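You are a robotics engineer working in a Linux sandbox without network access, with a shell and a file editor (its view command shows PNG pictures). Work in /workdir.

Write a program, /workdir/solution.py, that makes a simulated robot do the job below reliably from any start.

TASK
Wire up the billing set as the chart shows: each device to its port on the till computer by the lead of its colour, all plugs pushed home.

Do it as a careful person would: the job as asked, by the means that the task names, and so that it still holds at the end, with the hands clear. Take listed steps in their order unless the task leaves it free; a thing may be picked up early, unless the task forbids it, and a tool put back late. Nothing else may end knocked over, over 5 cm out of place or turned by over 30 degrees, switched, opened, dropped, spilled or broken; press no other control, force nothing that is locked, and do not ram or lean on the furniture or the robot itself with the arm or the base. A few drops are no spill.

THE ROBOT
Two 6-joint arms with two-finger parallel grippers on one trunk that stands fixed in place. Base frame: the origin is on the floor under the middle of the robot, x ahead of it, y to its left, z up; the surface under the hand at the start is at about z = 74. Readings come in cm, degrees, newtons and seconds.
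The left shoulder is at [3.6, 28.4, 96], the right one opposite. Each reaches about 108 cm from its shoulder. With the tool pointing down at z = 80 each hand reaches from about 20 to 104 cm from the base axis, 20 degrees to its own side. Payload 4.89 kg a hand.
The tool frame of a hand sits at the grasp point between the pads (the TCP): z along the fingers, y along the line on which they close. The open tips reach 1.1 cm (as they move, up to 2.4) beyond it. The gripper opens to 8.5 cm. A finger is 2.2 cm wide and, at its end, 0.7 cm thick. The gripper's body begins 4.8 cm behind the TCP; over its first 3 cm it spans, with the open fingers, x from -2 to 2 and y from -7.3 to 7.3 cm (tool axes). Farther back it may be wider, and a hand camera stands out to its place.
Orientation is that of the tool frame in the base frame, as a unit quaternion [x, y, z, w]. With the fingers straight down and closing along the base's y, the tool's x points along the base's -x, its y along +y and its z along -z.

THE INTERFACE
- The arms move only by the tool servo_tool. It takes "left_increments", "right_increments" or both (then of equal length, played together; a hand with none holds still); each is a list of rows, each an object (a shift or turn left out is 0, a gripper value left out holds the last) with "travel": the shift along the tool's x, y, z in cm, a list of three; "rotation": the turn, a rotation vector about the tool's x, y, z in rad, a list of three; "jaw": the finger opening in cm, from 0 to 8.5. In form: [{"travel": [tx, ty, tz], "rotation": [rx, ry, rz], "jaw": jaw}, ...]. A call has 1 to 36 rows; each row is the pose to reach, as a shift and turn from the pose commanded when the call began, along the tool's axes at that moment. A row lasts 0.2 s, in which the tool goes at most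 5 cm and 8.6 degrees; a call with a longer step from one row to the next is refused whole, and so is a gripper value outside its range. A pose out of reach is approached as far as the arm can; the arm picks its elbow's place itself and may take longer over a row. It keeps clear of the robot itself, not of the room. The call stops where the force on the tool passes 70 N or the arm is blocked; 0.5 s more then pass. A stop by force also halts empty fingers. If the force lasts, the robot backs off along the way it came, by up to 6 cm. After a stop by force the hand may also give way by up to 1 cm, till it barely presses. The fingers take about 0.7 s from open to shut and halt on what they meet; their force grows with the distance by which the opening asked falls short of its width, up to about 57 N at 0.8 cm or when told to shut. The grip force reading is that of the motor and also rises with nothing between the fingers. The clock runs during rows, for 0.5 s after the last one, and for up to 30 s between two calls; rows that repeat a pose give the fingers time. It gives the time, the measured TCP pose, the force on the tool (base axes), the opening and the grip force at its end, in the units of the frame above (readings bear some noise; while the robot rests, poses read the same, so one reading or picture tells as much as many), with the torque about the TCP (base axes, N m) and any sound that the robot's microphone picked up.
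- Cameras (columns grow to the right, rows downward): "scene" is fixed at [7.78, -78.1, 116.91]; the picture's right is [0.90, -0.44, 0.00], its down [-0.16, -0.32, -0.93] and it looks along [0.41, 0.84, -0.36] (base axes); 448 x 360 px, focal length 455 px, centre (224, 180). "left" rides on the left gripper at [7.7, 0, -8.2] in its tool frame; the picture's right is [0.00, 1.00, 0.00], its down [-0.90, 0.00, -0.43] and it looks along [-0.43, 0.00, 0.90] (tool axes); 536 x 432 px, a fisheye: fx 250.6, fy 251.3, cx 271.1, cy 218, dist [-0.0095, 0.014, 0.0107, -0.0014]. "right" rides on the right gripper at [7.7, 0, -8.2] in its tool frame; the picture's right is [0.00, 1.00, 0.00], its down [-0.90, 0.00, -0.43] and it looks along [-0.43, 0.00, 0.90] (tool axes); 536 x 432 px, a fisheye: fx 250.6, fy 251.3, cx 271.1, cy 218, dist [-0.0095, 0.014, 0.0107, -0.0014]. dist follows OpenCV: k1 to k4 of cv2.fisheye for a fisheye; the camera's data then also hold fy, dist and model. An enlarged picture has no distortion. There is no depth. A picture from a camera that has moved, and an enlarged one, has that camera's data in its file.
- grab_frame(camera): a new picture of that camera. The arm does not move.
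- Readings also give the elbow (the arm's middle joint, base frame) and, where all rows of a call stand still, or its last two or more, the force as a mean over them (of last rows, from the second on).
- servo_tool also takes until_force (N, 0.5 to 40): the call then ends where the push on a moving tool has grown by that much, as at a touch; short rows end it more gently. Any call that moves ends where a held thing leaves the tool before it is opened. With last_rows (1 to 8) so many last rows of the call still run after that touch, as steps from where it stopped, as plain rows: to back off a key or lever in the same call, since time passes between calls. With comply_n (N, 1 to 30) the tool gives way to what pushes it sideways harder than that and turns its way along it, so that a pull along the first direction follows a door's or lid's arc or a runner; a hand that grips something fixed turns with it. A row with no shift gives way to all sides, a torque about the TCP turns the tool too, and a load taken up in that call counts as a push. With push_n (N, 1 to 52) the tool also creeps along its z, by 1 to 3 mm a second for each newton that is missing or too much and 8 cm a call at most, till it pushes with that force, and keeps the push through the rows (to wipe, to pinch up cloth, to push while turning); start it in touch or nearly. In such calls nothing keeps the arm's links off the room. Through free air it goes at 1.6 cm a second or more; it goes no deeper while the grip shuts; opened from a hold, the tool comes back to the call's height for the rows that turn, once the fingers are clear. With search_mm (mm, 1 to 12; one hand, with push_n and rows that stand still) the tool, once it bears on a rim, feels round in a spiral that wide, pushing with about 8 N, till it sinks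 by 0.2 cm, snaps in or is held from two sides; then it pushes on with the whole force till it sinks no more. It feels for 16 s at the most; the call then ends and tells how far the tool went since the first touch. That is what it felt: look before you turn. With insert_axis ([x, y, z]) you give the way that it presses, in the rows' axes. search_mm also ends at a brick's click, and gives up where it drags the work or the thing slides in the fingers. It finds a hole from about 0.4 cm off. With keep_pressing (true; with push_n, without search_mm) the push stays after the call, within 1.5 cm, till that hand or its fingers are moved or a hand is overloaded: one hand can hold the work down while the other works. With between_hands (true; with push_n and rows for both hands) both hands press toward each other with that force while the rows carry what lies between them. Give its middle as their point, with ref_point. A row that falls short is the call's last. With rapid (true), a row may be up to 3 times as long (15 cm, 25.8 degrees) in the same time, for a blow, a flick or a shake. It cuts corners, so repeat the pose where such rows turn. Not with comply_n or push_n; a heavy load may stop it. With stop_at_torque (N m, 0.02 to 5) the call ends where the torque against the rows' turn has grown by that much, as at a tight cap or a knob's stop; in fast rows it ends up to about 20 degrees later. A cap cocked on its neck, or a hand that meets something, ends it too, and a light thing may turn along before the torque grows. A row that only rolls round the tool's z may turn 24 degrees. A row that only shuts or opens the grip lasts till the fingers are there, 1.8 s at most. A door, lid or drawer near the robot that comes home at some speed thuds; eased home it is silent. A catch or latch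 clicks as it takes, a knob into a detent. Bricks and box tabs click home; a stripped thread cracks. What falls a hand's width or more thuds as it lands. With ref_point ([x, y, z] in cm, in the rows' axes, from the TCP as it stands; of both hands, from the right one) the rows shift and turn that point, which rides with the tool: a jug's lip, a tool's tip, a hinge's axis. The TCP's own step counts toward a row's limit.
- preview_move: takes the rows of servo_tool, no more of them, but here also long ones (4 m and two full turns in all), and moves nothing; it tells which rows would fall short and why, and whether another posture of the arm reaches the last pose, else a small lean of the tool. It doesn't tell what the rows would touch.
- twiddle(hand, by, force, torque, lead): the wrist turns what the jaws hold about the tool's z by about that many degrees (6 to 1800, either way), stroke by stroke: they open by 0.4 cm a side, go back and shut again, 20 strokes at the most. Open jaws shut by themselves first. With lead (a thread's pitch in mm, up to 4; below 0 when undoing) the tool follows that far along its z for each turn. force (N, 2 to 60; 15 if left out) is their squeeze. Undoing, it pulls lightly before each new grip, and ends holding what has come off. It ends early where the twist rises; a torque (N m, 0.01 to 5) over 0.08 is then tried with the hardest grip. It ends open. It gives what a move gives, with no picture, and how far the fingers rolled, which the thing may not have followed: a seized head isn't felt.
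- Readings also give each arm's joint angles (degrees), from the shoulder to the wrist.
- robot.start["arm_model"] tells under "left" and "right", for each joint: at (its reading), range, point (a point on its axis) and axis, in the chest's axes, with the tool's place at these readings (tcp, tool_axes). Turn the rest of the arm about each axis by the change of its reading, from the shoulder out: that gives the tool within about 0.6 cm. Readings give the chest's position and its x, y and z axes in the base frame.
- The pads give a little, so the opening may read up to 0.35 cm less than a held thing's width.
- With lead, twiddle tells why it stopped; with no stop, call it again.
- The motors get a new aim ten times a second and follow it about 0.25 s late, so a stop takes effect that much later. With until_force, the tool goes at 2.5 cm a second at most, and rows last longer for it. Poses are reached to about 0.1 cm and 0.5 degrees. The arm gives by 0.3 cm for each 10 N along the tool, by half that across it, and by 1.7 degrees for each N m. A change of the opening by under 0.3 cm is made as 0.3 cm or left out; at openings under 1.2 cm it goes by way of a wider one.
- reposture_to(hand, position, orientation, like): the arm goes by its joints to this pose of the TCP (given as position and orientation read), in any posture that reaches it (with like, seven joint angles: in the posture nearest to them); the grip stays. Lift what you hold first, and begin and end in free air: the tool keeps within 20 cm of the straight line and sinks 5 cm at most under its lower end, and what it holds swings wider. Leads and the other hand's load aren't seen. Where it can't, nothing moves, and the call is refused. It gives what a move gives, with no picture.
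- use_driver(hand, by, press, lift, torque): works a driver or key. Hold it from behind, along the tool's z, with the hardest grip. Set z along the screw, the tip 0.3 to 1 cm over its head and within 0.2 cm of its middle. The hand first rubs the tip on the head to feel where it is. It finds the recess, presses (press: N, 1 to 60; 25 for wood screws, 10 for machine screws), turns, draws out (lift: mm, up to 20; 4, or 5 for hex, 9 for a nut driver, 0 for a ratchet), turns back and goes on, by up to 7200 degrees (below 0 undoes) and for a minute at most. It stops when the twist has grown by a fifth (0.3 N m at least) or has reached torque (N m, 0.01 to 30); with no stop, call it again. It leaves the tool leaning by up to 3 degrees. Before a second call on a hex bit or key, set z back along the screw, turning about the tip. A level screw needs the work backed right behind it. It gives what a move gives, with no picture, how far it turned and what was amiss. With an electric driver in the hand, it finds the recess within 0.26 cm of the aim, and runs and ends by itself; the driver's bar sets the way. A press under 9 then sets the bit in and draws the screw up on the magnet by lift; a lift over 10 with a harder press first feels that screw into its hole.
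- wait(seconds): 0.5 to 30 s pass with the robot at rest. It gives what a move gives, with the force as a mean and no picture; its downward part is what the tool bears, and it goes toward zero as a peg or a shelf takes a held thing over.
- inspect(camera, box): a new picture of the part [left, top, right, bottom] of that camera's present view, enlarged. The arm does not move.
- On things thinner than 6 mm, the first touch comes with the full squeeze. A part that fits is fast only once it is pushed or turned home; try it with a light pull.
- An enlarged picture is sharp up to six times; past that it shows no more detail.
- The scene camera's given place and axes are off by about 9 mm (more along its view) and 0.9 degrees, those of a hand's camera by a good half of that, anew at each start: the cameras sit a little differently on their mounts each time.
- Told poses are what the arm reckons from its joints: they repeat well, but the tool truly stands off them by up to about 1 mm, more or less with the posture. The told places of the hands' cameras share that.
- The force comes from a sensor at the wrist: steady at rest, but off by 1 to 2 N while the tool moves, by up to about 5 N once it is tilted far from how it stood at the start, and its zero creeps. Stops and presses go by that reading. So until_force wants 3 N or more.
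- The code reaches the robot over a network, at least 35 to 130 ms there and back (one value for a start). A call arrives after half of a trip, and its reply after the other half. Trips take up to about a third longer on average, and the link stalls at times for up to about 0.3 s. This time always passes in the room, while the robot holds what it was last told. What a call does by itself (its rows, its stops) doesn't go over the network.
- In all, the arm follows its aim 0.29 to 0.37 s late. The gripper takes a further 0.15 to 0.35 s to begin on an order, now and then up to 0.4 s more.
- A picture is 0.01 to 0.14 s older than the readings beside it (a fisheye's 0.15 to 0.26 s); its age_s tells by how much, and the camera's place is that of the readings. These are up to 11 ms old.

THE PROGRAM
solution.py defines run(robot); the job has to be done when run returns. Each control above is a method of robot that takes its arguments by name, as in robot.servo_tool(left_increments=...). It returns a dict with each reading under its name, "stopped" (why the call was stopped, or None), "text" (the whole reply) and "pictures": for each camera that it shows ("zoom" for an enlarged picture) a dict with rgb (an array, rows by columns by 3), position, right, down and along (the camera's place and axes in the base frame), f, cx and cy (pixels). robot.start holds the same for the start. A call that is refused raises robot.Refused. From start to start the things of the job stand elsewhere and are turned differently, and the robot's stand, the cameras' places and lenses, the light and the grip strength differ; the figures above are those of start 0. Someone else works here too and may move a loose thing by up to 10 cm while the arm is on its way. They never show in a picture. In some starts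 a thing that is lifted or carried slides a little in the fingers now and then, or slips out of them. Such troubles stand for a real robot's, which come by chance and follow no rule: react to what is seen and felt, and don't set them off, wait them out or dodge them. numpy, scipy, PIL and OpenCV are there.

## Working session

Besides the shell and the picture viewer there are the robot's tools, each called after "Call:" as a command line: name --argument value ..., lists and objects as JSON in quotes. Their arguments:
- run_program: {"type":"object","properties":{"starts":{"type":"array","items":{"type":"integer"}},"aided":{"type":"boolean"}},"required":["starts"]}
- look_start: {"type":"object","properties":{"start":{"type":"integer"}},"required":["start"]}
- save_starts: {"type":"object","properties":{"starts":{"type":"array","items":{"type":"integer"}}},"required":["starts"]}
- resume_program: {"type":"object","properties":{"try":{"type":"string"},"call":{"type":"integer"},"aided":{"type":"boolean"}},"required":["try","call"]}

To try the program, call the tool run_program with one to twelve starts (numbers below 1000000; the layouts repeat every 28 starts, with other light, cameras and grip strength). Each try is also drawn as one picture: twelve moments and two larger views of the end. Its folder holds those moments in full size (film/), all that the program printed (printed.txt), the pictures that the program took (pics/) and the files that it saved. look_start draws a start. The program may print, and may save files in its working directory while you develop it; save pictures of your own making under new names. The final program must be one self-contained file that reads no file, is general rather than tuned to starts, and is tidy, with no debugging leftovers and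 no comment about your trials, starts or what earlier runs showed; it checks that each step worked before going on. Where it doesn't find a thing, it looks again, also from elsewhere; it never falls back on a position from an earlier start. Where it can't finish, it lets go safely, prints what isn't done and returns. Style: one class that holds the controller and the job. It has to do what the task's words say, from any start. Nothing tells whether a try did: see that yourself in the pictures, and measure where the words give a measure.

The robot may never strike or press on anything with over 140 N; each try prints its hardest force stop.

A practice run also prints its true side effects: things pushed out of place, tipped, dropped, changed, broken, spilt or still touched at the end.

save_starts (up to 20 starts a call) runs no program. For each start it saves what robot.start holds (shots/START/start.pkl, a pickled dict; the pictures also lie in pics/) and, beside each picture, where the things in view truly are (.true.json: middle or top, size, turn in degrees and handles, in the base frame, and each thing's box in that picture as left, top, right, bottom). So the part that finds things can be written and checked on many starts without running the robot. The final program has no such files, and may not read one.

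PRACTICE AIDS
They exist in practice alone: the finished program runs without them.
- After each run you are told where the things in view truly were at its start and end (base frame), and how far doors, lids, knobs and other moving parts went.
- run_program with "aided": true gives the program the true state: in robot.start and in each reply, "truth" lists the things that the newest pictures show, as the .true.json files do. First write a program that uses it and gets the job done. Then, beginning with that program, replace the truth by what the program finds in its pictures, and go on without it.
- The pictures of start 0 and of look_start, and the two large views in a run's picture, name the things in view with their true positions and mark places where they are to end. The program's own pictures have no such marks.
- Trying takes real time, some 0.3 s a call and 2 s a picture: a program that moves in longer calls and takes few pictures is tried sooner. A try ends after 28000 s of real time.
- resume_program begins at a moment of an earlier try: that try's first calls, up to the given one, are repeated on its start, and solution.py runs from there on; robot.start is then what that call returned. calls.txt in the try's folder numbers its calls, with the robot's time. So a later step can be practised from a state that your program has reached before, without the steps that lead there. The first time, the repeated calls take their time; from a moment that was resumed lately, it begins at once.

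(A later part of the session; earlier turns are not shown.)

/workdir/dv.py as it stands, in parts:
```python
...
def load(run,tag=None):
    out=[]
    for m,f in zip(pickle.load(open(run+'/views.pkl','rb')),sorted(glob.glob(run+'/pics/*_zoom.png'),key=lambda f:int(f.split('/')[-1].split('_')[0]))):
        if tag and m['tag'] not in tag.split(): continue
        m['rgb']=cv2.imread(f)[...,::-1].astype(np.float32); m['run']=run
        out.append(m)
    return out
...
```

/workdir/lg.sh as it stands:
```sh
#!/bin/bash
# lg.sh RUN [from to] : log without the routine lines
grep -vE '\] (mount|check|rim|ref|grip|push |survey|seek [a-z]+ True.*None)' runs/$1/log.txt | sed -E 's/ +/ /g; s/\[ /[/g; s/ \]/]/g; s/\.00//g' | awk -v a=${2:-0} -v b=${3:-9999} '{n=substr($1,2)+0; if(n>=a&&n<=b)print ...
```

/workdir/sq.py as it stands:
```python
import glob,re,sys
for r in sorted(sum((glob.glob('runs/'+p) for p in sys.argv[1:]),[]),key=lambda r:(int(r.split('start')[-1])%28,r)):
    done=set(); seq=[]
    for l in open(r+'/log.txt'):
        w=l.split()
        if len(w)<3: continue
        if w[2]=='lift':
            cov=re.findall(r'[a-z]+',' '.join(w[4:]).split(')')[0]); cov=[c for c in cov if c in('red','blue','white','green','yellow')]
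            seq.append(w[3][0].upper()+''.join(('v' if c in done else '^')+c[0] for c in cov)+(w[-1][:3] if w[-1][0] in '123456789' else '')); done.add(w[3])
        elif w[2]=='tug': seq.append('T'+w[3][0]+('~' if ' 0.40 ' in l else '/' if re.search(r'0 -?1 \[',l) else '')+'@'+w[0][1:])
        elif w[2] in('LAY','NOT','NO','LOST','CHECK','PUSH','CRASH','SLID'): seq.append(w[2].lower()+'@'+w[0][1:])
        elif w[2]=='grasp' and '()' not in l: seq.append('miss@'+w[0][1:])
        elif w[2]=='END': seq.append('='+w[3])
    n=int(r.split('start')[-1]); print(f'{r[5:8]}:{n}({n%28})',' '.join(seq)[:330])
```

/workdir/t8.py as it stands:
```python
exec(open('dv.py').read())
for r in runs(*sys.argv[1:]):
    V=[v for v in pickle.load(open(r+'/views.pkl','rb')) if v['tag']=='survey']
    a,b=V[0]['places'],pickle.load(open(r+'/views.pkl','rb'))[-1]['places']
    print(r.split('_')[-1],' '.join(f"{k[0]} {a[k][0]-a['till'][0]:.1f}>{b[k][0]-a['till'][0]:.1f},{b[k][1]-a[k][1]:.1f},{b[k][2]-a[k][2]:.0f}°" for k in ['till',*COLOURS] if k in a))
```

Call:
run_program --starts '[23,5,4,6,8,10,11,13,14,17,19,24]' --aided true

```text
start 23: the program ran to its end; ended at 620 s after 459 calls; force stops 0; side effects: none; picture: runs/023_start23/film.png
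truly, at the start (base frame, cm): blue lead middle [45.5, 8.2, 74.3]; blue plug middle [44.2, 30.3, 74.5], turned 3.0 degrees; blue plug middle [46.9, -13.9, 74.5], turned -177.0 degrees; red lead middle [29.8, -3.6, 74.3]; red plug middle [27.8, 18.4, 74.5], turned 5.0 degrees; red plug middle [31.9, -25.6, 74.5], turned -175.0 degrees; green lead middle [44.1, -5.4, 74.3]; green plug middle [47.4, 16.4, 74.6], turned -15.0 degrees; green plug middle [43.3, -27.5, 74.6], turned 180.0 degrees; yellow lead middle [35.2, 4.4, 74.3]; yellow plug middle [37.6, 26.6, 74.7], turned -6.0 degrees; yellow plug middle [32.8, -17.7, 74.7], turned 174.0 degrees; white lead middle [37.4, -5.7, 74.3]; white plug middle [37.8, 16.4, 74.6], turned -3.0 degrees; white plug middle [37.9, -27.9, 74.6], turned -178.0 degrees; bar code reader middle [59.1, 15.8, 80.7], turned -90.0 degrees
truly, at the end (base frame, cm): blue lead middle [43.6, 11.4, 75.6]; blue plug middle [48.7, 28.4, 76.2], turned -88.0 degrees; blue plug middle [50.0, 4.2, 76.1], turned -86.0 degrees; red lead middle [40.2, 13.5, 75.2]; red plug middle [53.1, 15.8, 76.2], turned -90.0 degrees; red plug middle [50.1, 8.3, 76.2], turned -90.0 degrees; green lead middle [40.5, -10.8, 74.8]; green plug middle [50.1, -3.7, 76.2], turned -91.0 degrees; green plug middle [53.1, -14.9, 76.2], turned -88.0 degrees; yellow lead middle [39.3, -16.3, 75.1]; yellow plug middle [50.3, -7.7, 76.2], turned -90.0 degrees; yellow plug middle [51.2, -23.4, 76.2], turned -90.0 degrees; white lead middle [42.4, -15.6, 75.2]; white plug middle [50.0, 0.3, 76.2], turned -90.0 degrees; white plug middle [50.6, -32.0, 76.2], turned -92.0 degrees; slotted upright middle [53.5, 40.8, 86.2], turned -90.0 degrees

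start 5: the program ran to its end; ended at 596 s after 389 calls; force stops 0; side effects: none; picture: runs/023_start5/film.png
truly, at the start (base frame, cm): blue lead middle [46.9, -6.8, 74.3]; blue plug middle [45.4, 15.2, 74.5], turned 4.0 degrees; blue plug middle [48.3, -28.9, 74.5], turned -176.0 degrees; red lead middle [27.5, -16.9, 74.3]; red plug middle [28.7, 5.2, 74.5], turned -3.0 degrees; red plug middle [26.5, -38.9, 74.5], turned 177.0 degrees; green lead middle [44.4, -18.9, 74.3]; green plug middle [44.0, 3.2, 74.6], turned 2.0 degrees; green plug middle [44.3, -41.0, 74.6], turned 179.0 degrees; yellow lead middle [34.5, -8.9, 74.3]; yellow plug middle [32.2, 13.2, 74.7], turned -1.0 degrees; yellow plug middle [38.0, -30.9, 74.7], turned -174.0 degrees; white lead middle [36.1, -5.9, 74.4]; white plug middle [38.2, 16.1, 74.6], turned -5.0 degrees; white plug middle [33.8, -27.9, 74.6], turned -179.0 degrees; bar code reader middle [59.1, 5.8, 80.7], turned -90.0 degrees
truly, at the end (base frame, cm): blue lead middle [38.9, 5.9, 74.9]; blue plug middle [48.1, 18.3, 76.2], turned -88.0 degrees; blue plug middle [50.1, -5.8, 76.2], turned -90.0 degrees; red lead middle [40.3, 3.8, 75.2]; red plug middle [53.1, 5.8, 76.2], turned -90.0 degrees; red plug middle [50.1, -1.8, 76.2], turned -90.0 degrees; green lead middle [40.3, -18.8, 74.9]; green plug middle [50.1, -13.8, 76.2], turned -91.0 degrees; green plug middle [53.1, -24.9, 76.2], turned -89.0 degrees; yellow lead middle [39.4, -27.1, 75.1]; yellow plug middle [50.3, -17.8, 76.2], turned -90.0 degrees; yellow plug middle [51.3, -33.4, 76.2], turned -90.0 degrees; white lead middle [41.3, -25.3, 75.2]; white plug middle [50.1, -9.8, 76.2], turned -89.0 degrees; white plug middle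 [49.8, -40.9, 76.2], turned -95.0 degrees; slotted upright middle [53.5, 30.8, 86.2], turned -90.0 degrees

start 4: the program ran to its end; ended at 672 s after 456 calls; force stops 0; side effects: none; picture: runs/023_start4/film.png
truly, at the start (base frame, cm): blue lead middle [47.6, 15.5, 74.4]; blue plug middle [37.6, 35.1, 74.5], turned -148.0 degrees; blue plug middle [55.2, -5.2, 74.5], turned 19.0 degrees; red lead middle [33.2, -3.9, 74.3]; red plug middle [31.0, 18.1, 74.5], turned 10.0 degrees; red plug middle [34.2, -26.0, 74.5], turned -179.0 degrees; green lead middle [43.6, 7.5, 74.5]; green plug middle [49.8, 28.2, 74.6], turned -5.0 degrees; green plug middle [29.9, -8.7, 74.6], turned 113.0 degrees; yellow lead middle [34.1, 9.4, 74.4]; yellow plug middle [34.4, 31.6, 74.7], turned -1.0 degrees; yellow plug middle [35.2, -12.9, 74.8], turned -175.0 degrees; white lead middle [38.8, -1.4, 74.3]; white plug middle [37.9, 20.8, 74.6], turned 2.0 degrees; white plug middle [39.7, -23.4, 74.6], turned -178.0 degrees; slotted upright middle [58.5, 45.8, 86.2], turned -90.0 degrees
truly, at the end (base frame, cm): blue lead middle [44.9, 20.4, 75.1]; blue plug middle [54.8, 33.1, 76.2], turned 91.0 degrees; blue plug middle [55.1, 9.2, 76.2], turned 91.0 degrees; red lead middle [45.3, 18.9, 75.1]; red plug middle [58.1, 20.8, 76.2], turned -91.0 degrees; red plug middle [55.0, 13.2, 76.2], turned -90.0 degrees; green lead middle [45.4, -5.9, 75.1]; green plug middle [55.1, 1.2, 76.2], turned -90.0 degrees; green plug middle [58.1, -9.9, 76.2], turned -89.0 degrees; yellow lead middle [44.4, -11.2, 74.8]; yellow plug middle [55.3, -2.8, 76.2], turned -91.0 degrees; yellow plug middle [56.3, -18.4, 76.2], turned -89.0 degrees; white lead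 middle [46.9, -10.7, 75.2]; white plug middle [55.1, 5.2, 76.2], turned -89.0 degrees; white plug middle [55.5, -26.2, 76.2], turned -90.0 degrees; back panel middle [46.7, 50.3, 79.4], turned -90.0 degrees

start 6: the program ran to its end; ended at 558 s after 393 calls; force stops 0; side effects: none; picture: runs/023_start6/film.png
truly, at the start (base frame, cm): blue lead middle [44.5, 4.8, 74.3]; blue plug middle [40.6, 26.5, 74.5], turned 9.0 degrees; blue plug middle [48.2, -16.9, 74.5], turned -171.0 degrees; red lead middle [27.3, -6.8, 74.3]; red plug middle [27.0, 15.3, 74.5], turned 1.0 degrees; red plug middle [27.8, -28.9, 74.5], turned -179.0 degrees; green lead middle [44.1, -1.3, 74.4]; green plug middle [45.5, 20.3, 74.6], turned 12.0 degrees; green plug middle [42.2, -22.6, 74.6], turned -170.0 degrees; yellow lead middle [32.3, 7.5, 74.3]; yellow plug middle [34.5, 29.7, 74.7], turned -6.0 degrees; yellow plug middle [30.1, -14.7, 74.7], turned 174.0 degrees; white lead middle [44.6, -5.5, 74.3]; white plug middle [40.9, 16.3, 74.6], turned 9.0 degrees; white plug middle [47.7, -27.5, 74.6], turned -171.0 degrees; power supply middle [57.3, -31.8, 76.4], turned -87.0 degrees
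truly, at the end (base frame, cm): blue lead middle [39.0, 15.4, 74.9]; blue plug middle [46.7, 28.3, 76.2], turned -94.0 degrees; blue plug middle [50.1, 4.3, 76.2], turned -89.0 degrees; red lead middle [40.3, 13.7, 75.1]; red plug middle [53.1, 15.8, 76.2], turned -91.0 degrees; red plug middle [50.1, 8.3, 76.2], turned -90.0 degrees; green lead middle [40.3, -10.2, 74.8]; green plug middle [50.1, -3.7, 76.2], turned -91.0 degrees; green plug middle [53.1, -14.9, 76.2], turned -89.0 degrees; yellow lead middle [39.4, -16.4, 75.1]; yellow plug middle [50.3, -7.7, 76.2], turned -90.0 degrees; yellow plug middle [51.3, -23.4, 76.2], turned -90.0 degrees; white lead middle [42.3, -16.1, 75.2]; white plug middle [50.1, 0.3, 76.2], turned -89.0 degrees; white plug middle [50.4, -32.0, 76.2], turned -89.0 degrees; slotted upright middle [53.5, 40.8, 86.2], turned -90.0 degrees

start 8: the program ran to its end; ended at 677 s after 423 calls; force stops 0; side effects: none; picture: runs/023_start8/film.png
truly, at the start (base frame, cm): blue lead middle [47.9, -1.9, 74.3]; blue plug middle [45.7, 20.0, 74.5], turned 6.0 degrees; blue plug middle [51.3, -23.7, 74.6], turned -172.0 degrees; red lead middle [33.4, -10.8, 74.3]; red plug middle [30.6, 11.1, 74.5], turned 8.0 degrees; red plug middle [36.4, -32.7, 74.5], turned -172.0 degrees; green lead middle [50.1, -13.2, 74.3]; green plug middle [53.4, 8.6, 74.6], turned -8.0 degrees; green plug middle [47.9, -35.2, 74.6], turned 177.0 degrees; yellow lead middle [48.1, -2.7, 74.4]; yellow plug middle [52.7, 18.8, 74.7], turned -3.0 degrees; yellow plug middle [44.7, -24.4, 74.7], turned -177.0 degrees; white lead middle [39.4, -10.9, 74.3]; white plug middle [37.9, 11.2, 74.6], turned 4.0 degrees; white plug middle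 [40.7, -32.9, 74.6], turned -176.0 degrees; bar code reader middle [64.2, 10.8, 80.7], turned -90.0 degrees
truly, at the end (base frame, cm): blue lead middle [47.1, 8.2, 74.9]; blue plug middle [54.8, 23.3, 76.2], turned -91.0 degrees; blue plug middle [55.1, -0.8, 76.2], turned -88.0 degrees; red lead middle [45.3, 8.9, 74.9]; red plug middle [58.0, 10.9, 76.1], turned -92.0 degrees; red plug middle [55.1, 3.2, 76.2], turned -90.0 degrees; green lead middle [49.5, -8.4, 75.4]; green plug middle [55.1, -8.8, 76.2], turned -90.0 degrees; green plug middle [58.0, -19.8, 76.2], turned -93.0 degrees; yellow lead middle [48.3, -15.1, 75.0]; yellow plug middle [55.3, -12.7, 76.2], turned -92.0 degrees; yellow plug middle [56.2, -28.3, 76.2], turned -92.0 degrees; white lead middle [47.1, -20.7, 75.1]; white plug middle [55.1, -4.8, 76.2], turned -90.0 degrees; white plug middle [55.6, -36.3, 76.2], turned -90.0 degrees; back panel middle [46.7, 40.3, 79.4], turned -90.0 degrees

start 10: the program ran to its end; ended at 467 s after 325 calls; force stops 0; side effects: none; picture: runs/023_start10/film.png
truly, at the start (base frame, cm): blue lead middle [42.1, 17.5, 74.3]; blue plug middle [38.6, 39.4, 74.5], turned 9.0 degrees; blue plug middle [45.6, -4.3, 74.5], turned -171.0 degrees; red lead middle [26.5, 4.8, 74.3]; red plug middle [25.7, 26.9, 74.5], turned 2.0 degrees; red plug middle [27.5, -17.2, 74.5], turned -178.0 degrees; green lead middle [48.5, 5.0, 74.3]; green plug middle [51.0, 27.0, 74.6], turned -6.0 degrees; green plug middle [46.3, -17.0, 74.6], turned 174.0 degrees; yellow lead middle [31.5, 14.1, 74.3]; yellow plug middle [33.9, 36.3, 74.7], turned -6.0 degrees; yellow plug middle [29.2, -8.0, 74.7], turned 174.0 degrees; white lead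 middle [37.9, 6.2, 74.3]; white plug middle [36.6, 28.3, 74.6], turned 3.0 degrees; white plug middle [39.0, -15.9, 74.6], turned -177.0 degrees; price display middle [59.2, -4.9, 83.0], turned -90.0 degrees
truly, at the end (base frame, cm): blue lead middle [41.8, 22.0, 74.9]; blue plug middle [46.8, 38.5, 76.2], turned -94.0 degrees; blue plug middle [50.0, 14.0, 76.2], turned -86.0 degrees; red lead middle [40.3, 23.6, 75.0]; red plug middle [53.1, 25.8, 76.2], turned -91.0 degrees; red plug middle [50.1, 18.1, 76.2], turned -90.0 degrees; green lead middle [40.4, -0.8, 74.9]; green plug middle [50.1, 6.1, 76.2], turned -91.0 degrees; green plug middle [53.1, -4.9, 76.2], turned -89.0 degrees; yellow lead middle [39.3, -6.5, 75.0]; yellow plug middle [50.3, 2.1, 76.2], turned -90.0 degrees; yellow plug middle [51.3, -13.4, 76.2], turned -90.0 degrees; white lead middle [43.0, -4.2, 74.7]; white plug middle [50.0, 10.1, 76.2], turned -90.0 degrees; white plug middle [50.6, -21.3, 76.2], turned -93.0 degrees; slotted upright middle [53.5, 50.8, 86.2], turned -90.0 degrees

start 11: the program ran to its end; ended at 629 s after 422 calls; force stops 0; side effects: none; picture: runs/023_start11/film.png
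truly, at the start (base frame, cm): blue lead middle [51.6, 17.7, 74.3]; blue plug middle [54.2, 39.3, 74.5], turned -3.0 degrees; blue plug middle [42.4, -1.4, 74.6], turned 136.0 degrees; red lead middle [39.5, 6.5, 74.3]; red plug middle [38.0, 28.4, 74.5], turned 0.0 degrees; red plug middle [40.9, -15.4, 74.5], turned 179.0 degrees; green lead middle [52.6, 3.1, 74.4]; green plug middle [54.5, 24.9, 74.6], turned -12.0 degrees; green plug middle [52.6, -19.0, 74.6], turned 178.0 degrees; yellow lead middle [42.1, 14.2, 74.4]; yellow plug middle [45.0, 36.2, 74.7], turned -8.0 degrees; yellow plug middle [38.3, -7.7, 74.7], turned 174.0 degrees; white lead middle [51.2, 9.4, 74.3]; white plug middle [50.8, 31.5, 74.6], turned -1.0 degrees; white plug middle [47.2, -11.1, 74.7], turned 142.0 degrees; receipt printer middle [65.1, 37.0, 79.3], turned -93.0 degrees
truly, at the end (base frame, cm): blue lead middle [50.3, 25.6, 74.8]; blue plug middle [59.6, 39.0, 76.2], turned -93.0 degrees; blue plug middle [60.1, 14.2, 76.2], turned -89.0 degrees; red lead middle [50.3, 24.1, 75.1]; red plug middle [63.1, 26.4, 76.2], turned -90.0 degrees; red plug middle [60.1, 18.3, 76.2], turned -90.0 degrees; green lead middle [52.8, 6.0, 75.0]; green plug middle [60.1, 6.3, 76.2], turned -91.0 degrees; green plug middle [63.1, -4.9, 76.2], turned -91.0 degrees; yellow lead middle [48.2, -5.9, 74.9]; yellow plug middle [60.3, 2.3, 76.2], turned -90.0 degrees; yellow plug middle [58.9, -13.8, 76.2], turned -90.0 degrees; white lead middle [52.1, -5.8, 74.9]; white plug middle [60.1, 10.2, 76.2], turned -89.0 degrees; white plug middle [60.4, -21.7, 76.2], turned -92.0 degrees; price fence middle [38.0, 55.3, 76.1], turned -90.0 degrees

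start 13: the program ran to its end; ended at 449 s after 334 calls; force stops 0; side effects: none; picture: runs/023_start13/film.png
truly, at the start (base frame, cm): blue lead middle [53.3, 9.8, 74.4]; blue plug middle [48.2, 31.3, 74.5], turned 13.0 degrees; blue plug middle [57.0, -11.9, 74.5], turned -174.0 degrees; red lead middle [35.0, 3.6, 74.3]; red plug middle [34.6, 25.7, 74.5], turned 1.0 degrees; red plug middle [35.5, -18.5, 74.5], turned -179.0 degrees; green lead middle [51.8, -1.0, 74.3]; green plug middle [53.6, 21.0, 74.9], turned -4.0 degrees; green plug middle [50.2, -23.1, 74.6], turned 175.0 degrees; yellow lead middle [40.0, -2.6, 74.3]; yellow plug middle [41.2, 19.7, 74.7], turned -3.0 degrees; yellow plug middle [38.9, -24.9, 74.7], turned 177.0 degrees; white lead middle [50.5, 11.1, 74.3]; white plug middle [57.0, 32.1, 74.6], turned -16.0 degrees; white plug middle [45.1, -10.2, 74.6], turned 167.0 degrees; card terminal middle [66.7, -18.7, 76.9], turned -88.0 degrees
truly, at the end (base frame, cm): blue lead middle [52.9, 16.9, 75.0]; blue plug middle [59.5, 33.4, 76.2], turned -86.0 degrees; blue plug middle [60.1, 9.1, 76.1], turned -90.0 degrees; red lead middle [50.3, 18.8, 75.0]; red plug middle [63.1, 20.7, 76.2], turned -92.0 degrees; red plug middle [60.0, 13.1, 76.2], turned -90.0 degrees; green lead middle [52.3, -1.1, 74.8]; green plug middle [60.1, 1.1, 76.2], turned -90.0 degrees; green plug middle [63.1, -9.9, 76.2], turned -90.0 degrees; yellow lead middle [49.4, -11.8, 75.0]; yellow plug middle [60.3, -2.9, 76.2], turned -90.0 degrees; yellow plug middle [61.3, -18.8, 76.2], turned -88.0 degrees; white lead middle [53.4, -8.8, 75.0]; white plug middle [60.1, 5.1, 76.2], turned -91.0 degrees; white plug middle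 [60.6, -26.3, 76.2], turned -92.0 degrees; price fence middle [38.0, 50.3, 76.1], turned -90.0 degrees

start 14: the program ran to its end; ended at 468 s after 333 calls; force stops 0; side effects: none; picture: runs/023_start14/film.png
truly, at the start (base frame, cm): blue lead middle [44.2, 9.6, 74.3]; blue plug middle [42.0, 30.8, 74.5], turned -12.0 degrees; blue plug middle [50.8, -11.3, 74.5], turned -165.0 degrees; red lead middle [26.5, -4.9, 74.3]; red plug middle [26.6, 17.2, 74.5], turned 0.0 degrees; red plug middle [26.6, -26.9, 74.5], turned 180.0 degrees; green lead middle [42.7, -8.2, 74.3]; green plug middle [47.1, 13.4, 74.6], turned -17.0 degrees; green plug middle [40.4, -30.2, 74.6], turned 174.0 degrees; yellow lead middle [33.0, 8.6, 74.3]; yellow plug middle [36.6, 30.6, 74.7], turned -9.0 degrees; yellow plug middle [29.4, -13.4, 74.7], turned 171.0 degrees; white lead middle [41.3, -2.8, 74.4]; white plug middle [37.5, 18.9, 74.6], turned 13.0 degrees; white plug middle [47.0, -24.0, 74.6], turned -159.0 degrees; price display middle [59.2, -14.9, 83.0], turned -90.0 degrees
truly, at the end (base frame, cm): blue lead middle [43.0, 11.9, 75.0]; blue plug middle [49.8, 28.3, 76.1], turned -88.0 degrees; blue plug middle [50.1, 4.3, 76.2], turned -89.0 degrees; red lead middle [40.3, 13.9, 75.0]; red plug middle [53.0, 15.9, 76.2], turned -90.0 degrees; red plug middle [50.1, 8.3, 76.2], turned -90.0 degrees; green lead middle [42.5, -9.1, 75.3]; green plug middle [50.1, -3.7, 76.2], turned -89.0 degrees; green plug middle [53.1, -14.9, 76.2], turned -89.0 degrees; yellow lead middle [39.4, -16.5, 75.0]; yellow plug middle [50.3, -7.7, 76.2], turned -90.0 degrees; yellow plug middle [51.3, -23.4, 76.2], turned -90.0 degrees; white lead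 middle [43.2, -13.6, 75.0]; white plug middle [50.1, 0.3, 76.2], turned -90.0 degrees; white plug middle [50.5, -31.3, 76.2], turned -93.0 degrees; slotted upright middle [53.5, 40.8, 86.2], turned -90.0 degrees

start 17: the program ran to its end; ended at 434 s after 332 calls; force stops 0; side effects: none; picture: runs/023_start17/film.png
truly, at the start (base frame, cm): blue lead middle [52.6, 11.7, 74.3]; blue plug middle [52.5, 33.8, 74.5], turned 0.0 degrees; blue plug middle [52.7, -10.4, 74.5], turned -180.0 degrees; red lead middle [32.3, 7.8, 74.3]; red plug middle [34.4, 29.8, 74.6], turned -10.0 degrees; red plug middle [31.6, -14.3, 74.5], turned 177.0 degrees; green lead middle [46.6, 2.7, 74.3]; green plug middle [49.1, 24.6, 74.6], turned -7.0 degrees; green plug middle [44.2, -19.2, 74.6], turned 176.0 degrees; yellow lead middle [33.4, 15.9, 74.3]; yellow plug middle [32.6, 38.2, 74.7], turned 1.0 degrees; yellow plug middle [33.9, -6.4, 74.7], turned -179.0 degrees; white lead middle [43.9, 11.2, 74.4]; white plug middle [41.5, 33.2, 74.6], turned 6.0 degrees; white plug middle [46.3, -10.7, 74.7], turned -175.0 degrees; slotted upright middle [58.5, 50.8, 86.2], turned -90.0 degrees
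truly, at the end (base frame, cm): blue lead middle [47.9, 22.3, 74.9]; blue plug middle [54.0, 38.4, 76.2], turned -91.0 degrees; blue plug middle [55.1, 14.2, 76.2], turned -89.0 degrees; red lead middle [45.3, 23.9, 75.0]; red plug middle [58.0, 25.8, 76.2], turned -92.0 degrees; red plug middle [55.1, 18.2, 76.2], turned -90.0 degrees; green lead middle [48.7, 5.3, 75.8]; green plug middle [55.1, 6.3, 76.2], turned -90.0 degrees; green plug middle [58.1, -4.9, 76.2], turned -90.0 degrees; yellow lead middle [44.3, -6.5, 74.9]; yellow plug middle [55.2, 2.2, 76.2], turned -90.0 degrees; yellow plug middle [56.3, -13.4, 76.2], turned -90.0 degrees; white lead middle [47.8, -3.9, 75.0]; white plug middle [55.0, 10.3, 76.2], turned -93.0 degrees; white plug middle [54.6, -21.3, 76.2], turned -93.0 degrees; back panel middle [46.7, 55.3, 79.4], turned -90.0 degrees

start 19: the program ran to its end; ended at 567 s after 406 calls; force stops 0; side effects: none; picture: runs/023_start19/film.png
truly, at the start (base frame, cm): blue lead middle [46.4, -5.6, 74.3]; blue plug middle [44.1, 16.4, 74.5], turned 6.0 degrees; blue plug middle [48.6, -27.6, 74.5], turned -174.0 degrees; red lead middle [25.7, -9.6, 74.3]; red plug middle [26.9, 12.5, 74.5], turned -3.0 degrees; red plug middle [24.6, -31.6, 74.5], turned 177.0 degrees; green lead middle [42.6, -15.0, 74.3]; green plug middle [43.3, 7.0, 74.6], turned -2.0 degrees; green plug middle [42.0, -37.2, 74.6], turned 178.0 degrees; yellow lead middle [33.9, -6.3, 74.3]; yellow plug middle [36.6, 15.8, 74.7], turned -7.0 degrees; yellow plug middle [31.2, -28.4, 74.7], turned 173.0 degrees; white lead middle [37.0, -16.2, 74.3]; white plug middle [36.4, 5.9, 74.6], turned 1.0 degrees; white plug middle [37.5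, -38.3, 74.6], turned -179.0 degrees; bar code reader middle [56.8, 6.3, 80.7], turned -93.0 degrees
truly, at the end (base frame, cm): blue lead middle [41.3, 4.0, 74.9]; blue plug middle [49.8, 19.0, 76.2], turned -90.0 degrees; blue plug middle [50.1, -5.8, 76.2], turned -89.0 degrees; red lead middle [40.2, 3.8, 75.0]; red plug middle [53.0, 6.3, 76.1], turned -94.0 degrees; red plug middle [50.1, -1.8, 76.2], turned -90.0 degrees; green lead middle [41.8, -16.3, 74.9]; green plug middle [50.1, -13.8, 76.2], turned -91.0 degrees; green plug middle [53.1, -24.9, 76.2], turned -90.0 degrees; yellow lead middle [39.4, -26.5, 75.0]; yellow plug middle [50.3, -17.8, 76.2], turned -90.0 degrees; yellow plug middle [51.3, -33.4, 76.2], turned -90.0 degrees; white lead middle [41.1, -25.7, 75.0]; white plug middle [50.1, -9.8, 76.2], turned -89.0 degrees; white plug middle [48.4, -41.6, 76.2], turned -88.0 degrees; slotted upright middle [53.5, 30.8, 86.2], turned -90.0 degrees

start 24: the program ran to its end; ended at 1101 s after 739 calls; force stops 0; side effects: bw red lead a on the floor; bw red lead b on the floor; picture: runs/023_start24/film.png
truly, at the start (base frame, cm): blue lead middle [47.4, 17.1, 74.3]; blue plug middle [44.2, 39.0, 74.5], turned 8.0 degrees; blue plug middle [50.6, -4.8, 74.5], turned -172.0 degrees; red lead middle [32.8, 5.3, 74.3]; red plug middle [36.5, 26.9, 74.6], turned -20.0 degrees; red plug middle [31.8, -16.8, 74.5], turned 178.0 degrees; green lead middle [51.7, 9.9, 74.3]; green plug middle [50.3, 31.9, 74.6], turned 4.0 degrees; green plug middle [53.1, -12.2, 74.6], turned -176.0 degrees; yellow lead middle [34.3, 14.4, 74.3]; yellow plug middle [31.7, 36.5, 74.7], turned 4.0 degrees; yellow plug middle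 [37.0, -7.7, 74.7], turned -173.0 degrees; white lead middle [39.8, 7.6, 74.3]; white plug middle [39.5, 29.8, 74.6], turned 1.0 degrees; white plug middle [40.1, -14.5, 74.6], turned -179.0 degrees; price display middle [64.2, -4.9, 83.0], turned -90.0 degrees
truly, at the end (base frame, cm): blue lead middle [47.8, 22.8, 74.9]; blue plug middle [54.7, 38.4, 76.2], turned -90.0 degrees; blue plug middle [55.0, 14.4, 76.3], turned -87.0 degrees; red lead middle [23.6, 47.1, 0.9]; red plug middle [11.3, 36.2, 0.8], turned -161.0 degrees; red plug middle [29.8, 37.0, 0.8], turned 0.0 degrees; green lead middle [46.0, 2.9, 74.8]; green plug middle [55.0, 6.6, 76.2], turned -94.0 degrees; green plug middle [58.1, -4.9, 76.2], turned -90.0 degrees; yellow lead middle [36.1, -1.4, 73.9]; yellow plug middle [55.3, 2.5, 76.2], turned -91.0 degrees; yellow plug middle [26.2, -4.5, 62.9], turned -153.0 degrees; white lead middle [48.4, -4.0, 75.2]; white plug middle [55.1, 10.5, 76.1], turned -92.0 degrees; white plug middle [55.5, -21.4, 76.2], turned -92.0 degrees; back panel middle [46.7, 55.3, 79.4], turned -90.0 degrees
Not done: the red lead is not home in the reader.
Not done: the red lead is not home in the till.
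Not done: the yellow lead is not home in the card terminal.
```

```bash
cd /workdir && cp -r src src_v5 && python3 - <<'E'
s=open('sq.py').read()
s=s.replace("        elif w[2]=='tug':","        elif w[2]=='haul': seq.append('h' if 'None' not in l else '.' if float(w[5])<20 else 'x')\n        elif w[2]=='look' and '()' in l: seq.append('?')\n        elif w[2]=='SHORT': seq.append('short:'+w[3]+'@'+w[0][1:])\n        elif w[2]=='tug':")
open('sq.py','w').write(s)
E
python3 sq.py '023*'; python3 t8.py '023*'; W=170 ./lg.sh 023_start24
```

```text
023:4(4) Tg~@27 h . B^g slid@76 short:push@87 h h . Y Tg~@185 h h h h h h lay@248 short:lay_down@250 Wvy h h . G short:push@378 R =10
023:5(5) h h . G h h . Bvg h h . Wvbvg ? h . Yvwvg h . R =10
023:6(6) h . G h . Bvg Tw/@155 miss@161 Tw/@172 h . Wvbvg Y h . R check@371 check@373 check@375 =10
023:8(8) h h . Y B lost@110 short:lift_out@110 . B h h h h h h lay@208 short:lay_down@210 Tg/@221 h . Gvbvy3.6 W R =10
023:10(10) B slid@58 slid@60 h . Gvb Wvbvg2.8 Y h . R slid@287 slid@289 =10
023:11(11) h . G^b^w Tb/@91 h h h h h h lay@154 Wvg Bvg Y short:push@338 R =10
023:13(13) B Gvb2.6 push@125 slid@128 h . Wvbvg2.8 Y R =10
023:14(14) G Tb~@77 Bvg2.6 Wvbvg2.8 Y R =10
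023:17(17) Tb/@27 W Bvw1.8 slid@118 slid@120 slid@134 slid@136 Gvbvw3.6 R . Y =10
023:19(19) h . B Gvb2.6 Wvg Y h h . R push@311 short:plug_in@312 check@342 =10
023:23(23) G Tb~@81 h h h h h h lay@144 h h h h h h lay@200 h . Bvg Wvbvg2.8 Y R =10
023:24(24) Tg/@27 G h . Wvg h h . Bvwvg3.6 . Y slid@256 push@270 check@298 Y push@326 slid@329 push@345 short:plug_in@346 slid@348 lay@348 short:lay_down@350 Ty~@361 miss@386 Ty~@397 miss@422 Ty~@433 ? h ? h ? h ? x lay@480 not@495 Ty~@503 Ty~@523 Ty~@543 Ty~@563 not@585 Ty~@600 Ty~@620 Ty~@654 not@683 Ty~@691 Ty~@725 =7
start4 t 0.0>0.4,0.0,0° r 2.9>2.9,-0.0,0° b -0.6>-0.2,1.4,-4° w -1.4>0.5,-0.0,0° g 3.0>3.1,0.0,0° y 1.0>1.1,0.0,0°
start5 t 0.0>0.3,-0.0,0° r 2.9>2.9,-0.0,2° b -2.0>-1.9,1.9,-6° w -2.7>-0.2,-0.2,-1° g 3.1>3.3,-0.0,0° y 1.1>1.2,-0.1,-0°
start6 t 0.0>-0.1,0.1,0° r 3.0>3.2,0.0,-0° b -3.0>-3.2,2.1,-6° w -0.1>0.6,0.1,-0° g 3.1>3.2,0.0,-0° y 1.1>1.2,0.0,0°
start8 t 0.0>0.5,0.0,0° r 3.0>3.2,-0.0,-1° b 0.0>-0.1,1.5,-3° w -0.7>0.6,0.1,-0° g 3.0>3.1,-0.0,-0° y 1.0>1.1,-0.0,-0°
start10 t 0.0>0.1,-0.1,0° r 3.0>3.2,-0.0,-0° b -3.5>-3.0,1.3,-5° w 0.5>0.6,0.0,-0° g 3.0>3.1,0.0,-1° y 1.0>1.1,0.0,-1°
start11 t 0.0>0.1,0.1,0° r 1.1>3.1,-0.0,-0° b -2.5>-0.3,1.5,-3° w -1.5>0.5,0.0,-0° g 3.0>3.1,0.0,-1° y -3.9>-1.3,0.0,-1°
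start13 t 0.0>0.5,-0.1,0° r 2.7>3.1,-0.1,1° b -1.0>-0.5,1.8,-5° w 0.5>0.6,0.0,0° g 3.0>3.2,0.0,1° y -0.5>1.1,0.2,-2°
start14 t 0.0>0.1,0.1,0° r 1.4>3.0,0.1,-1° b -2.4>-0.1,1.5,-5° w 0.4>0.5,0.0,-0° g 2.9>3.0,-0.0,0° y 0.9>1.0,-0.0,-0°
start17 t 0.0>0.3,0.2,0° r 2.8>3.0,-0.0,-1° b -1.1>-1.0,2.2,-6° w -2.9>-0.2,0.0,0° g 3.0>3.1,0.1,-0° y 1.0>1.1,0.1,-0°
start19 t 0.0>0.6,-0.0,0° r 0.7>3.1,-0.4,3° b -0.6>-0.1,1.8,-4° w -4.2>-1.5,0.4,-1° g 2.9>3.1,0.0,1° y 0.9>1.1,-0.0,0°
start23 t 0.0>0.4,0.1,0° r 3.0>3.2,-0.0,-0° b -1.2>-1.1,0.8,1° w -1.1>0.7,-0.1,0° g 3.1>3.2,-0.0,0° y 1.1>1.1,-0.0,1°
start24 t 0.0>0.8,0.1,0° r 3.8>3.8,-0.0,0° b 0.8>0.6,1.6,-4° w 1.3>1.4,-0.0,-1° g 3.8>3.9,0.0,1° y 1.8>1.9,-1.3,-0°
[26 32s] order gwbry {y:r}
[26 32s] plan green 40.82 (left)
[27 32s] tug green 4.88 right [53.18 -12.23 -87.] 2 -1 [49.68 -18.3 -90.84]
[33 44s] grasp green () {right:(2.84 77.12)}
[46 62s] order gwbry {b:g y:r}
[46 62s] plan green 0 (left right)
[56 72s] lift green () 0
[98 132s] order wbry {b:g w:g y:r}
[98 132s] plan white 4.16 (right)
[108 146s] look for white left ([39.51 29.43 91.]) [39.48 29.83 89.]
[108 146s] haul white right 3.15 [38.61 -20.7 -91.15] 5 [39.46 21.39 88.85]
[114 156s] look for white left ([39.41 23.03 89.]) [39.46 21.39 88.85]
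[114 156s] haul white right 0 None None [39.41 23.03 89.]
[121 165s] lift white (green) 0
[161 223s] order byr {b:wg g:w}
[161 223s] plan blue 6.51 (left)
[171 237s] look for blue right ([50.58 -4.4 -82.]) [50.58 -4.37 -82.]
[171 237s] haul blue left 5.52 [41.61 38.3 101.93] 17 [49.64 0.29 -78.07]
[177 251s] look for blue right ([50.55 -3.53 -78.]) [49.64 0.29 -78.07]
[177 251s] haul blue left 5.57 [41.61 41.3 101.25] 12 [49.54 1.41 -78.75]
[183 264s] look for blue right ([50.41 -1.5 -80.]) [49.54 1.41 -78.75]
[183 264s] haul blue left 3.60 None None [50.41 -1.5 -80.]
[190 273s] lift blue (white green) 3.60
[230 331s] seek blue True 0.92 [56.22 38.32 -3.77] 0.01 [56.89 38.61 -0.]
[234 335s] order yr {b:wg w:b g:bw}
[234 335s] plan yellow 2.74 (right)
[244 349s] look for yellow left ([31.71 36.03 99.]) [31.65 36.27 92.]
[244 349s] haul yellow right 0 None None [31.71 36.03 99.]
[251 358s] lift yellow () 0
[256 368s] SLID right yellow [-0.27 -4.5] 0.06
[258 371s] RIM yellow device 0.49 yellow [0.07 0.02]
[270 400s] PUSH FAILED yellow device -1.4:1 -1.1:4 -0.9:15 -0.9:21 -0.9:26 -0.8:31 -0.7:35 -0.6:39 -0.5:42 SEARCH [-0.43 -0.45 0.66] None None
[273 403s] RIM yellow device 0.19 green [1.14 -0.89]
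[298 438s] CHECK yellow device [-0.07 0.03 0.] 0.82 0.03 0.99 0.10 1.35
[301 441s] order yr {r:y b:wg w:by g:bwy}
[301 441s] plan yellow 0 (right)
[308 449s] lift yellow () 0
[315 459s] RIM yellow device 0.53 yellow [-0.01 0.01]
[326 486s] PUSH FAILED yellow device -1.4:0 -0.9:1 -0.6:3 -0.6:18 -0.6:25 -0.5:29 -0.4:35 -0.3:39 SEARCH [-0.32 -0.25 1.01] None None
[329 489s] RIM yellow device 0.56 yellow [-0.04 -0.01]
[329 489s] SLID right yellow [-0.55 10.5] 0.03
[345 522s] PUSH FAILED yellow device -1.3:0 -0.9:0 -0.5:6 -0.5:14 -0.5:22 -0.5:27 -0.4:30 -0.2:31 -0.1:34 0.1:36 0.3:38 0.6:36 0.6:42 SEARCH [0.68 -0.48 0.72] None None
[346 523s] SHORT plug_in {right:([-0.32 0.17 -0.19] [0.5 -0.3 0.3])}
[348 525s] RIM yellow device 0.49 yellow [-0.02 0.11]
[348 525s] SLID right yellow [-0.92 -18.] 0
[348 525s] LAY DOWN yellow right [0.55 0. -3.51 -7.5]
[350 530s] SHORT lay_down row 6 (right hand): the force on the tool changed by as much as {right:([0.01 -0.04 -2.2] [-0.4 -0.2 2.9])}
[357 537s] seek yellow True 0.95 [57.46 -14.65 0.06] 0.01 [57.27 -13.3 -0.28]
[360 541s] order yr {r:y b:g w:by g:bwy y:r}
[360 541s] plan yellow 20.08 (right)
[361 541s] tug yellow 5.49 right [44.21 -9.9 9.46] 0.40 0 [34.82 -13.32 9.46]
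[380 570s] order yr {r:y b:wg w:by g:bwy y:r}
[380 570s] plan yellow 0 (right)
[386 580s] grasp yellow (right) {right:(1.40 76.70)}
[396 591s] order yr {r:y b:wg w:by g:bwy}
[396 591s] plan yellow 20 (right)
[397 591s] tug yellow 4.33 right [37.21 -13.5 0.] 0.40 0 [31.85 -18. 0.]
[416 618s] order yr {r:y b:g w:by g:bwy y:bwg}
[416 618s] plan yellow 3 (right)
[422 626s] grasp yellow (right) {right:(1.40 76.76)}
[432 638s] order yr {r:y b:wg w:by g:bwy}
[432 638s] plan yellow 20 (right)
[433 638s] tug yellow 8.32 right [31.81 -17.7 -14.04] 0.40 0 [34.24 -3.91 -14.04]
[452 667s] guess red [27.41 1.5 -133.26]
[452 667s] order ry {r:y b:wg w:b g:bwy y:r}
[452 667s] plan red 21 (left)
[462 685s] look for red right () [27.41 1.5 -133.26]
[462 685s] haul red left 28.25 [35.61 38.3 77.44] 27 [28.5 6.39 -102.56]
[468 709s] look for red right () [28.5 6.39 -102.56]
[468 709s] haul red left 26.34 [35.61 38.3 77.44] 30 [29.1 9.05 -102.56]
[474 733s] look for red right () [29.1 9.05 -102.56]
[474 733s] haul red left 27.13 [44.61 41.3 64.3] 27 [30.44 11.84 -115.7]
[480 758s] look for red right () [30.44 11.84 -115.7]
[480 758s] haul red left 44.79 None None [30.44 11.84 -115.7]
[480 758s] LAY DOWN red left [0.59 -0. -2.17 0.]
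[485 772s] HEARD release thud, thud
[492 779s] guess red None
[492 779s] order y {b:g w:b g:bwy}
[492 779s] plan yellow 0.77 (right)
[495 784s] NOT SEEN CLOSE right yellow [26.91 11.53 134.]
[502 793s] guess red None
[502 793s] guess yellow [26.41 12.9 123.69]
[502 793s] order y {b:wg w:by g:bwy}
[502 793s] plan yellow 20.86 (right)
[503 793s] tug yellow 5.99 left [32.41 8.1 -14.04] 0.40 0 [37.41 -0.56 -14.04]
[522 822s] guess red None
[522 822s] guess yellow [27.61 1.1 173.66]
[522 822s] order y {b:wg w:by g:bwy}
[522 822s] plan yellow 20.07 (right)
[523 822s] tug yellow 4.41 left [33.41 0.3 -4.76] 0.40 0 [36.91 6.36 -4.76]
[542 849s] guess red None
[542 849s] guess yellow [27.41 5.7 148.57]
[542 849s] order y {b:g w:by g:bwy}
[542 849s] plan yellow 20.38 (right)
[543 849s] tug yellow 4.57 left [34.81 2.7 4.76] 0.40 0 [38.31 -3.36 4.76]
[562 877s] guess red None
[562 877s] guess yellow [26.81 -0.9 -176.82]
[562 877s] order y {b:wg w:by g:bwy}
[562 877s] plan yellow 24 (right)
[563 877s] tug yellow 4.41 right [35.01 -1.5 -4.76] 0.40 0 [38.51 -7.56 -4.76]
[582 903s] guess red None
[582 903s] guess yellow [27.81 -5.7 -170.54]
[582 903s] order y {b:wg w:b g:bwy}
[582 903s] plan yellow 2.38 (left)
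[585 910s] NOT SEEN CLOSE left yellow [27.81 -5.7 -170.54]
[592 920s] guess red None
[592 920s] guess yellow [47.01 1.7 180.]
[592 920s] order y {b:g w:b g:bwy}
[592 920s] plan yellow 45.61 (right)
[599 926s] guess red None
[599 926s] guess yellow [27.41 -5.7 -170.54]
[599 926s] order y {b:g w:by g:bwy}
[599 926s] plan yellow 22.38 (left)
[600 926s] tug yellow 4.05 right [33.01 -4.7 4.76] 0.40 0 [37.71 -2.99 4.76]
[619 952s] guess red None
[619 952s] guess yellow [27.61 -3.5 180.]
[619 952s] order y {b:wg w:by g:bwy}
[619 952s] plan yellow 24 (right)
[620 952s] tug yellow 3.75 right [33.61 -3.5 -4.76] 0.40 0 [38.31 -5.21 -4.76]
[639 977s] guess red None
[639 977s] guess yellow None
[639 977s] order N {b:g w:by g:bwy}
[646 984s] guess red None
[646 984s] order y {b:wg w:by g:bwy}
[646 984s] plan yellow 24.10 (left)
[653 990s] guess red None
[653 990s] guess yellow [27.61 -4.5 -176.82]
[653 990s] order y {b:wg w:by g:bwy}
[653 990s] plan yellow 44 (right)
[654 990s] tug yellow 3.91 right [33.61 -4.1 0.] 0.40 0 [38.31 -2.39 0.]
[673 1016s] guess red None
[673 1016s] guess yellow None
[673 1016s] order N {b:g w:by g:bw}
[680 1022s] guess red None
[680 1022s] guess yellow [27.21 -2.9 -173.66]
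[680 1022s] order y {b:wg w:by g:bwy}
[680 1022s] plan yellow 2.19 (left)
[683 1029s] NOT SEEN CLOSE left yellow [27.21 -2.9 -173.66]
[690 1039s] guess red None
[690 1039s] guess yellow [27.61 -2.7 180.]
[690 1039s] order y {b:wg w:by g:bwy}
[690 1039s] plan yellow 44 (right)
[691 1039s] tug yellow 3.75 right [36.21 -2.9 4.76] 0.40 0 [40.91 -4.61 4.76]
[710 1065s] guess red None
[710 1065s] guess yellow None
[710 1065s] order N {b:wg w:by g:bwy}
[717 1072s] guess red None
[717 1072s] order y {b:g w:by g:bwy}
[717 1072s] plan yellow 24.13 (left)
[724 1078s] guess red None
[724 1078s] guess yellow [27.41 -2.9 180.]
[724 1078s] order y {b:wg w:by g:bwy}
[724 1078s] plan yellow 44 (right)
[725 1078s] tug yellow 3.75 right [33.41 -2.9 -4.76] 0.40 0 [38.11 -4.61 -4.76]
[739 1101s] END 7
```

```bash
cd /workdir && cat > hl.py <<'E'
import glob,re,sys,numpy as np
for r in sorted(glob.glob('runs/'+sys.argv[1])):
    L=[l for l in open(r+'/log.txt') if re.search(r'\] (haul|look for)',l)]; out=[]
    vec=lambda l:[np.array(x.split(),float) for x in re.findall(r'\[([-\d. ]+)\]',l[l.index(']')+1:])]
    for a,b,c in zip(L,L[1:],L[2:]):
        if 'haul' in b and 'None' not in b and 'look' in c and '()' not in c and '()' not in a:
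            p0=vec(a)[0]; spot,pred=vec(b); p1=vec(c)[0]; h=int(re.search(r'\] (\d+) \[',b).group(1))
            out.append(f"{b.split()[3][0]}h{h}:{np.linalg.norm((pred-p0)[:2]):.0f}/{np.linalg.norm((p1-p0)[:2]):.0f} d{np.linalg.norm((p1-spot)[:2]):.1f} x{p1[0]-pred[0]:+.1f}")
    print(r[9:],' | '.join(out))
E
python3 hl.py '023*'; cat sv.py
```

```text
start10 gh27:19/18 d33.3 x+0.4 | rh5:5/4 d43.6 x-0.0
start11 gh27:12/15 d30.1 x-1.6 | bh5:1/0 d43.2 x-0.2 | bh5:1/0 d43.3 x-0.2 | bh5:1/0 d43.2 x-0.2 | bh5:1/0 d43.2 x-0.2 | bh5:1/0 d43.3 x-0.2
start13 wh5:5/4 d43.6 x+0.3
start14 
start17 
start19 bh27:14/14 d33.3 x+3.2 | rh24:9/5 d39.0 x-0.6 | rh12:5/2 d43.6 x-0.4
start23 bh12:1/2 d43.8 x+0.9 | bh5:4/2 d43.9 x+0.7 | bh5:2/0 d43.8 x+0.7 | bh5:2/0 d43.8 x+0.7 | bh5:2/0 d43.8 x+0.7 | bh5:2/1 d44.9 x+1.1 | bh5:3/1 d43.8 x+0.7 | bh5:2/0 d43.8 x+0.7 | bh5:2/0 d43.8 x+0.7 | bh5:2/0 d43.8 x+0.7 | bh5:2/0 d43.8 x+0.7 | bh5:2/1 d45.0 x+1.2 | bh5:3/1 d43.8 x+0.7
start24 wh5:8/6 d43.7 x-0.1 | bh17:5/1 d42.8 x+0.9 | bh12:5/2 d43.7 x+0.9
start4 bh24:10/8 d36.7 x+1.7 | yh5:5/4 d43.7 x-0.5 | yh17:5/1 d43.1 x-0.6 | gh5:0/0 d39.9 x-0.0 | gh5:1/0 d43.0 x+0.1 | gh5:1/0 d42.9 x-0.0 | gh5:1/0 d43.0 x+0.1 | gh5:1/0 d43.0 x+0.0 | gh5:1/0 d43.0 x+0.0 | gh5:1/0 d43.0 x+0.1 | gh17:1/3 d42.7 x-0.0
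start5 gh5:5/3 d43.9 x+0.1 | gh5:5/4 d43.9 x+0.6 | bh5:5/4 d43.6 x+0.4 | bh5:1/0 d43.1 x+0.4 | wh5:9/9 d43.6 x-4.0 | wh24:21/22 d33.8 x+0.8 | rh5:11/10 d43.6 x-0.8
start6 gh21:8/5 d40.4 x-0.4 | bh30:19/18 d30.3 x+0.1 | wh30:15/15 d30.3 x-3.0 | rh5:6/4 d43.6 x-0.0
start8 yh17:5/1 d42.7 x+1.0 | yh24:11/10 d36.1 x+0.5 | gh21:14/11 d39.8 x+0.9 | gh21:4/0 d40.3 x+1.3 | gh17:3/1 d42.6 x+1.0 | gh21:4/0 d40.4 x+1.2 | gh12:3/0 d43.5 x+1.0 | gh12:3/34 d9.5 x-12.6 | gh5:13/12 d43.2 x-1.5
exec(open('dv.py').read())
# sv.py RUN n1,n2,.. [cols scale]
r='runs/'+sys.argv[1]; ns=[int(x) for x in sys.argv[2].split(',')]
ims=[]
for v in load(r):
    if v['n'] in ns:
        im=up(bgr(v)); im=(255*(im/255)**.75).astype(np.uint8); cv2.putText(im,f"{v['n']} {v['tag']}",(5,30),0,1,(0,0,255),2); ims.append(cv2.resize(im,(536,536)))
        if v['truth'] and v['colour']: print(v['n'],v['tag'],v['tool'][0],v['grip'],[(t['centre'],t['yaw'],t['tilt']) for t in v['truth'] if t['name']==v['colour']+' plug'])
mont(ims,'view/a.png',int(sys.argv[3]) if len(sys.argv)>3 else 4,float(sys.argv[4]) if len(sys.argv)>4 else .6)
```

```bash
cd /workdir && python3 - <<'E'
import pickle
print([(v['n'],v['tag']) for v in pickle.load(open('runs/023_start24/views.pkl','rb')) if 240<v['n']<350])
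E
python3 sv.py 023_start24 247,251,256,258,273,298,315,329 4 .75
```

```text
[(241, 'note_grip'), (244, 'look_for'), (247, 'look_closely'), (251, 'note_grip'), (256, 'sight'), (258, 'sight'), (273, 'sight'), (279, 'sight'), (281, 'sight'), (294, 'find_set'), (295, 'find_set'), (296, 'find_set'), (298, 'check'), (300, 'survey'), (301, 'survey'), (304, 'look_closely'), (308, 'note_grip'), (313, 'sight'), (315, 'sight'), (329, 'sight'), (348, 'sight')]
247 look_closely [31.81 35.46 87.45] None [([31.7, 36.3, 74.7], 7.0, 90), ([36.9, -7.7, 78.3], -173.0, 90)]
251 note_grip [31.86 35.46 76.76] [ 0.6  -0.01 -2.06  0.  ] [([31.7, 36.3, 74.7], 8.0, 90), ([37.0, -7.7, 78.3], -173.0, 90)]
256 sight [ 50.66 -13.21  78.22] [ 0.56  0.   -2.02  0.  ] [([46.5, 13.6, 82.9], -90.0, 90), ([51.6, -13.2, 75.8], -91.0, 117)]
258 sight [ 52.41 -13.31  78.46] [ 0.56  0.03 -2.29 -4.5 ] [([46.5, 13.6, 82.9], -90.0, 90), ([53.5, -13.3, 76.1], -90.0, 121)]
273 sight [ 52.75 -13.36  78.47] [ 0.56  0.03 -2.29 -4.5 ] [([46.5, 13.6, 82.9], -90.0, 90), ([53.7, -13.4, 76.2], -91.0, 133)]
298 check [ 53.65 -13.44  87.99] None [([55.3, 2.4, 76.2], -90.0, 90), ([54.2, -13.6, 75.2], -90.0, 109)]
315 sight [ 52.79 -13.39  78.24] [ 0.55  0.   -2.04  0.  ] [([55.3, 2.4, 76.2], -90.0, 90), ([53.4, -13.4, 76.1], -91.0, 129)]
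329 sight [ 52.99 -13.51  78.31] [ 0.55  0.   -2.04  0.  ] [([55.3, 2.5, 76.2], -91.0, 90), ([53.5, -13.5, 76.2], -90.0, 134)]
```

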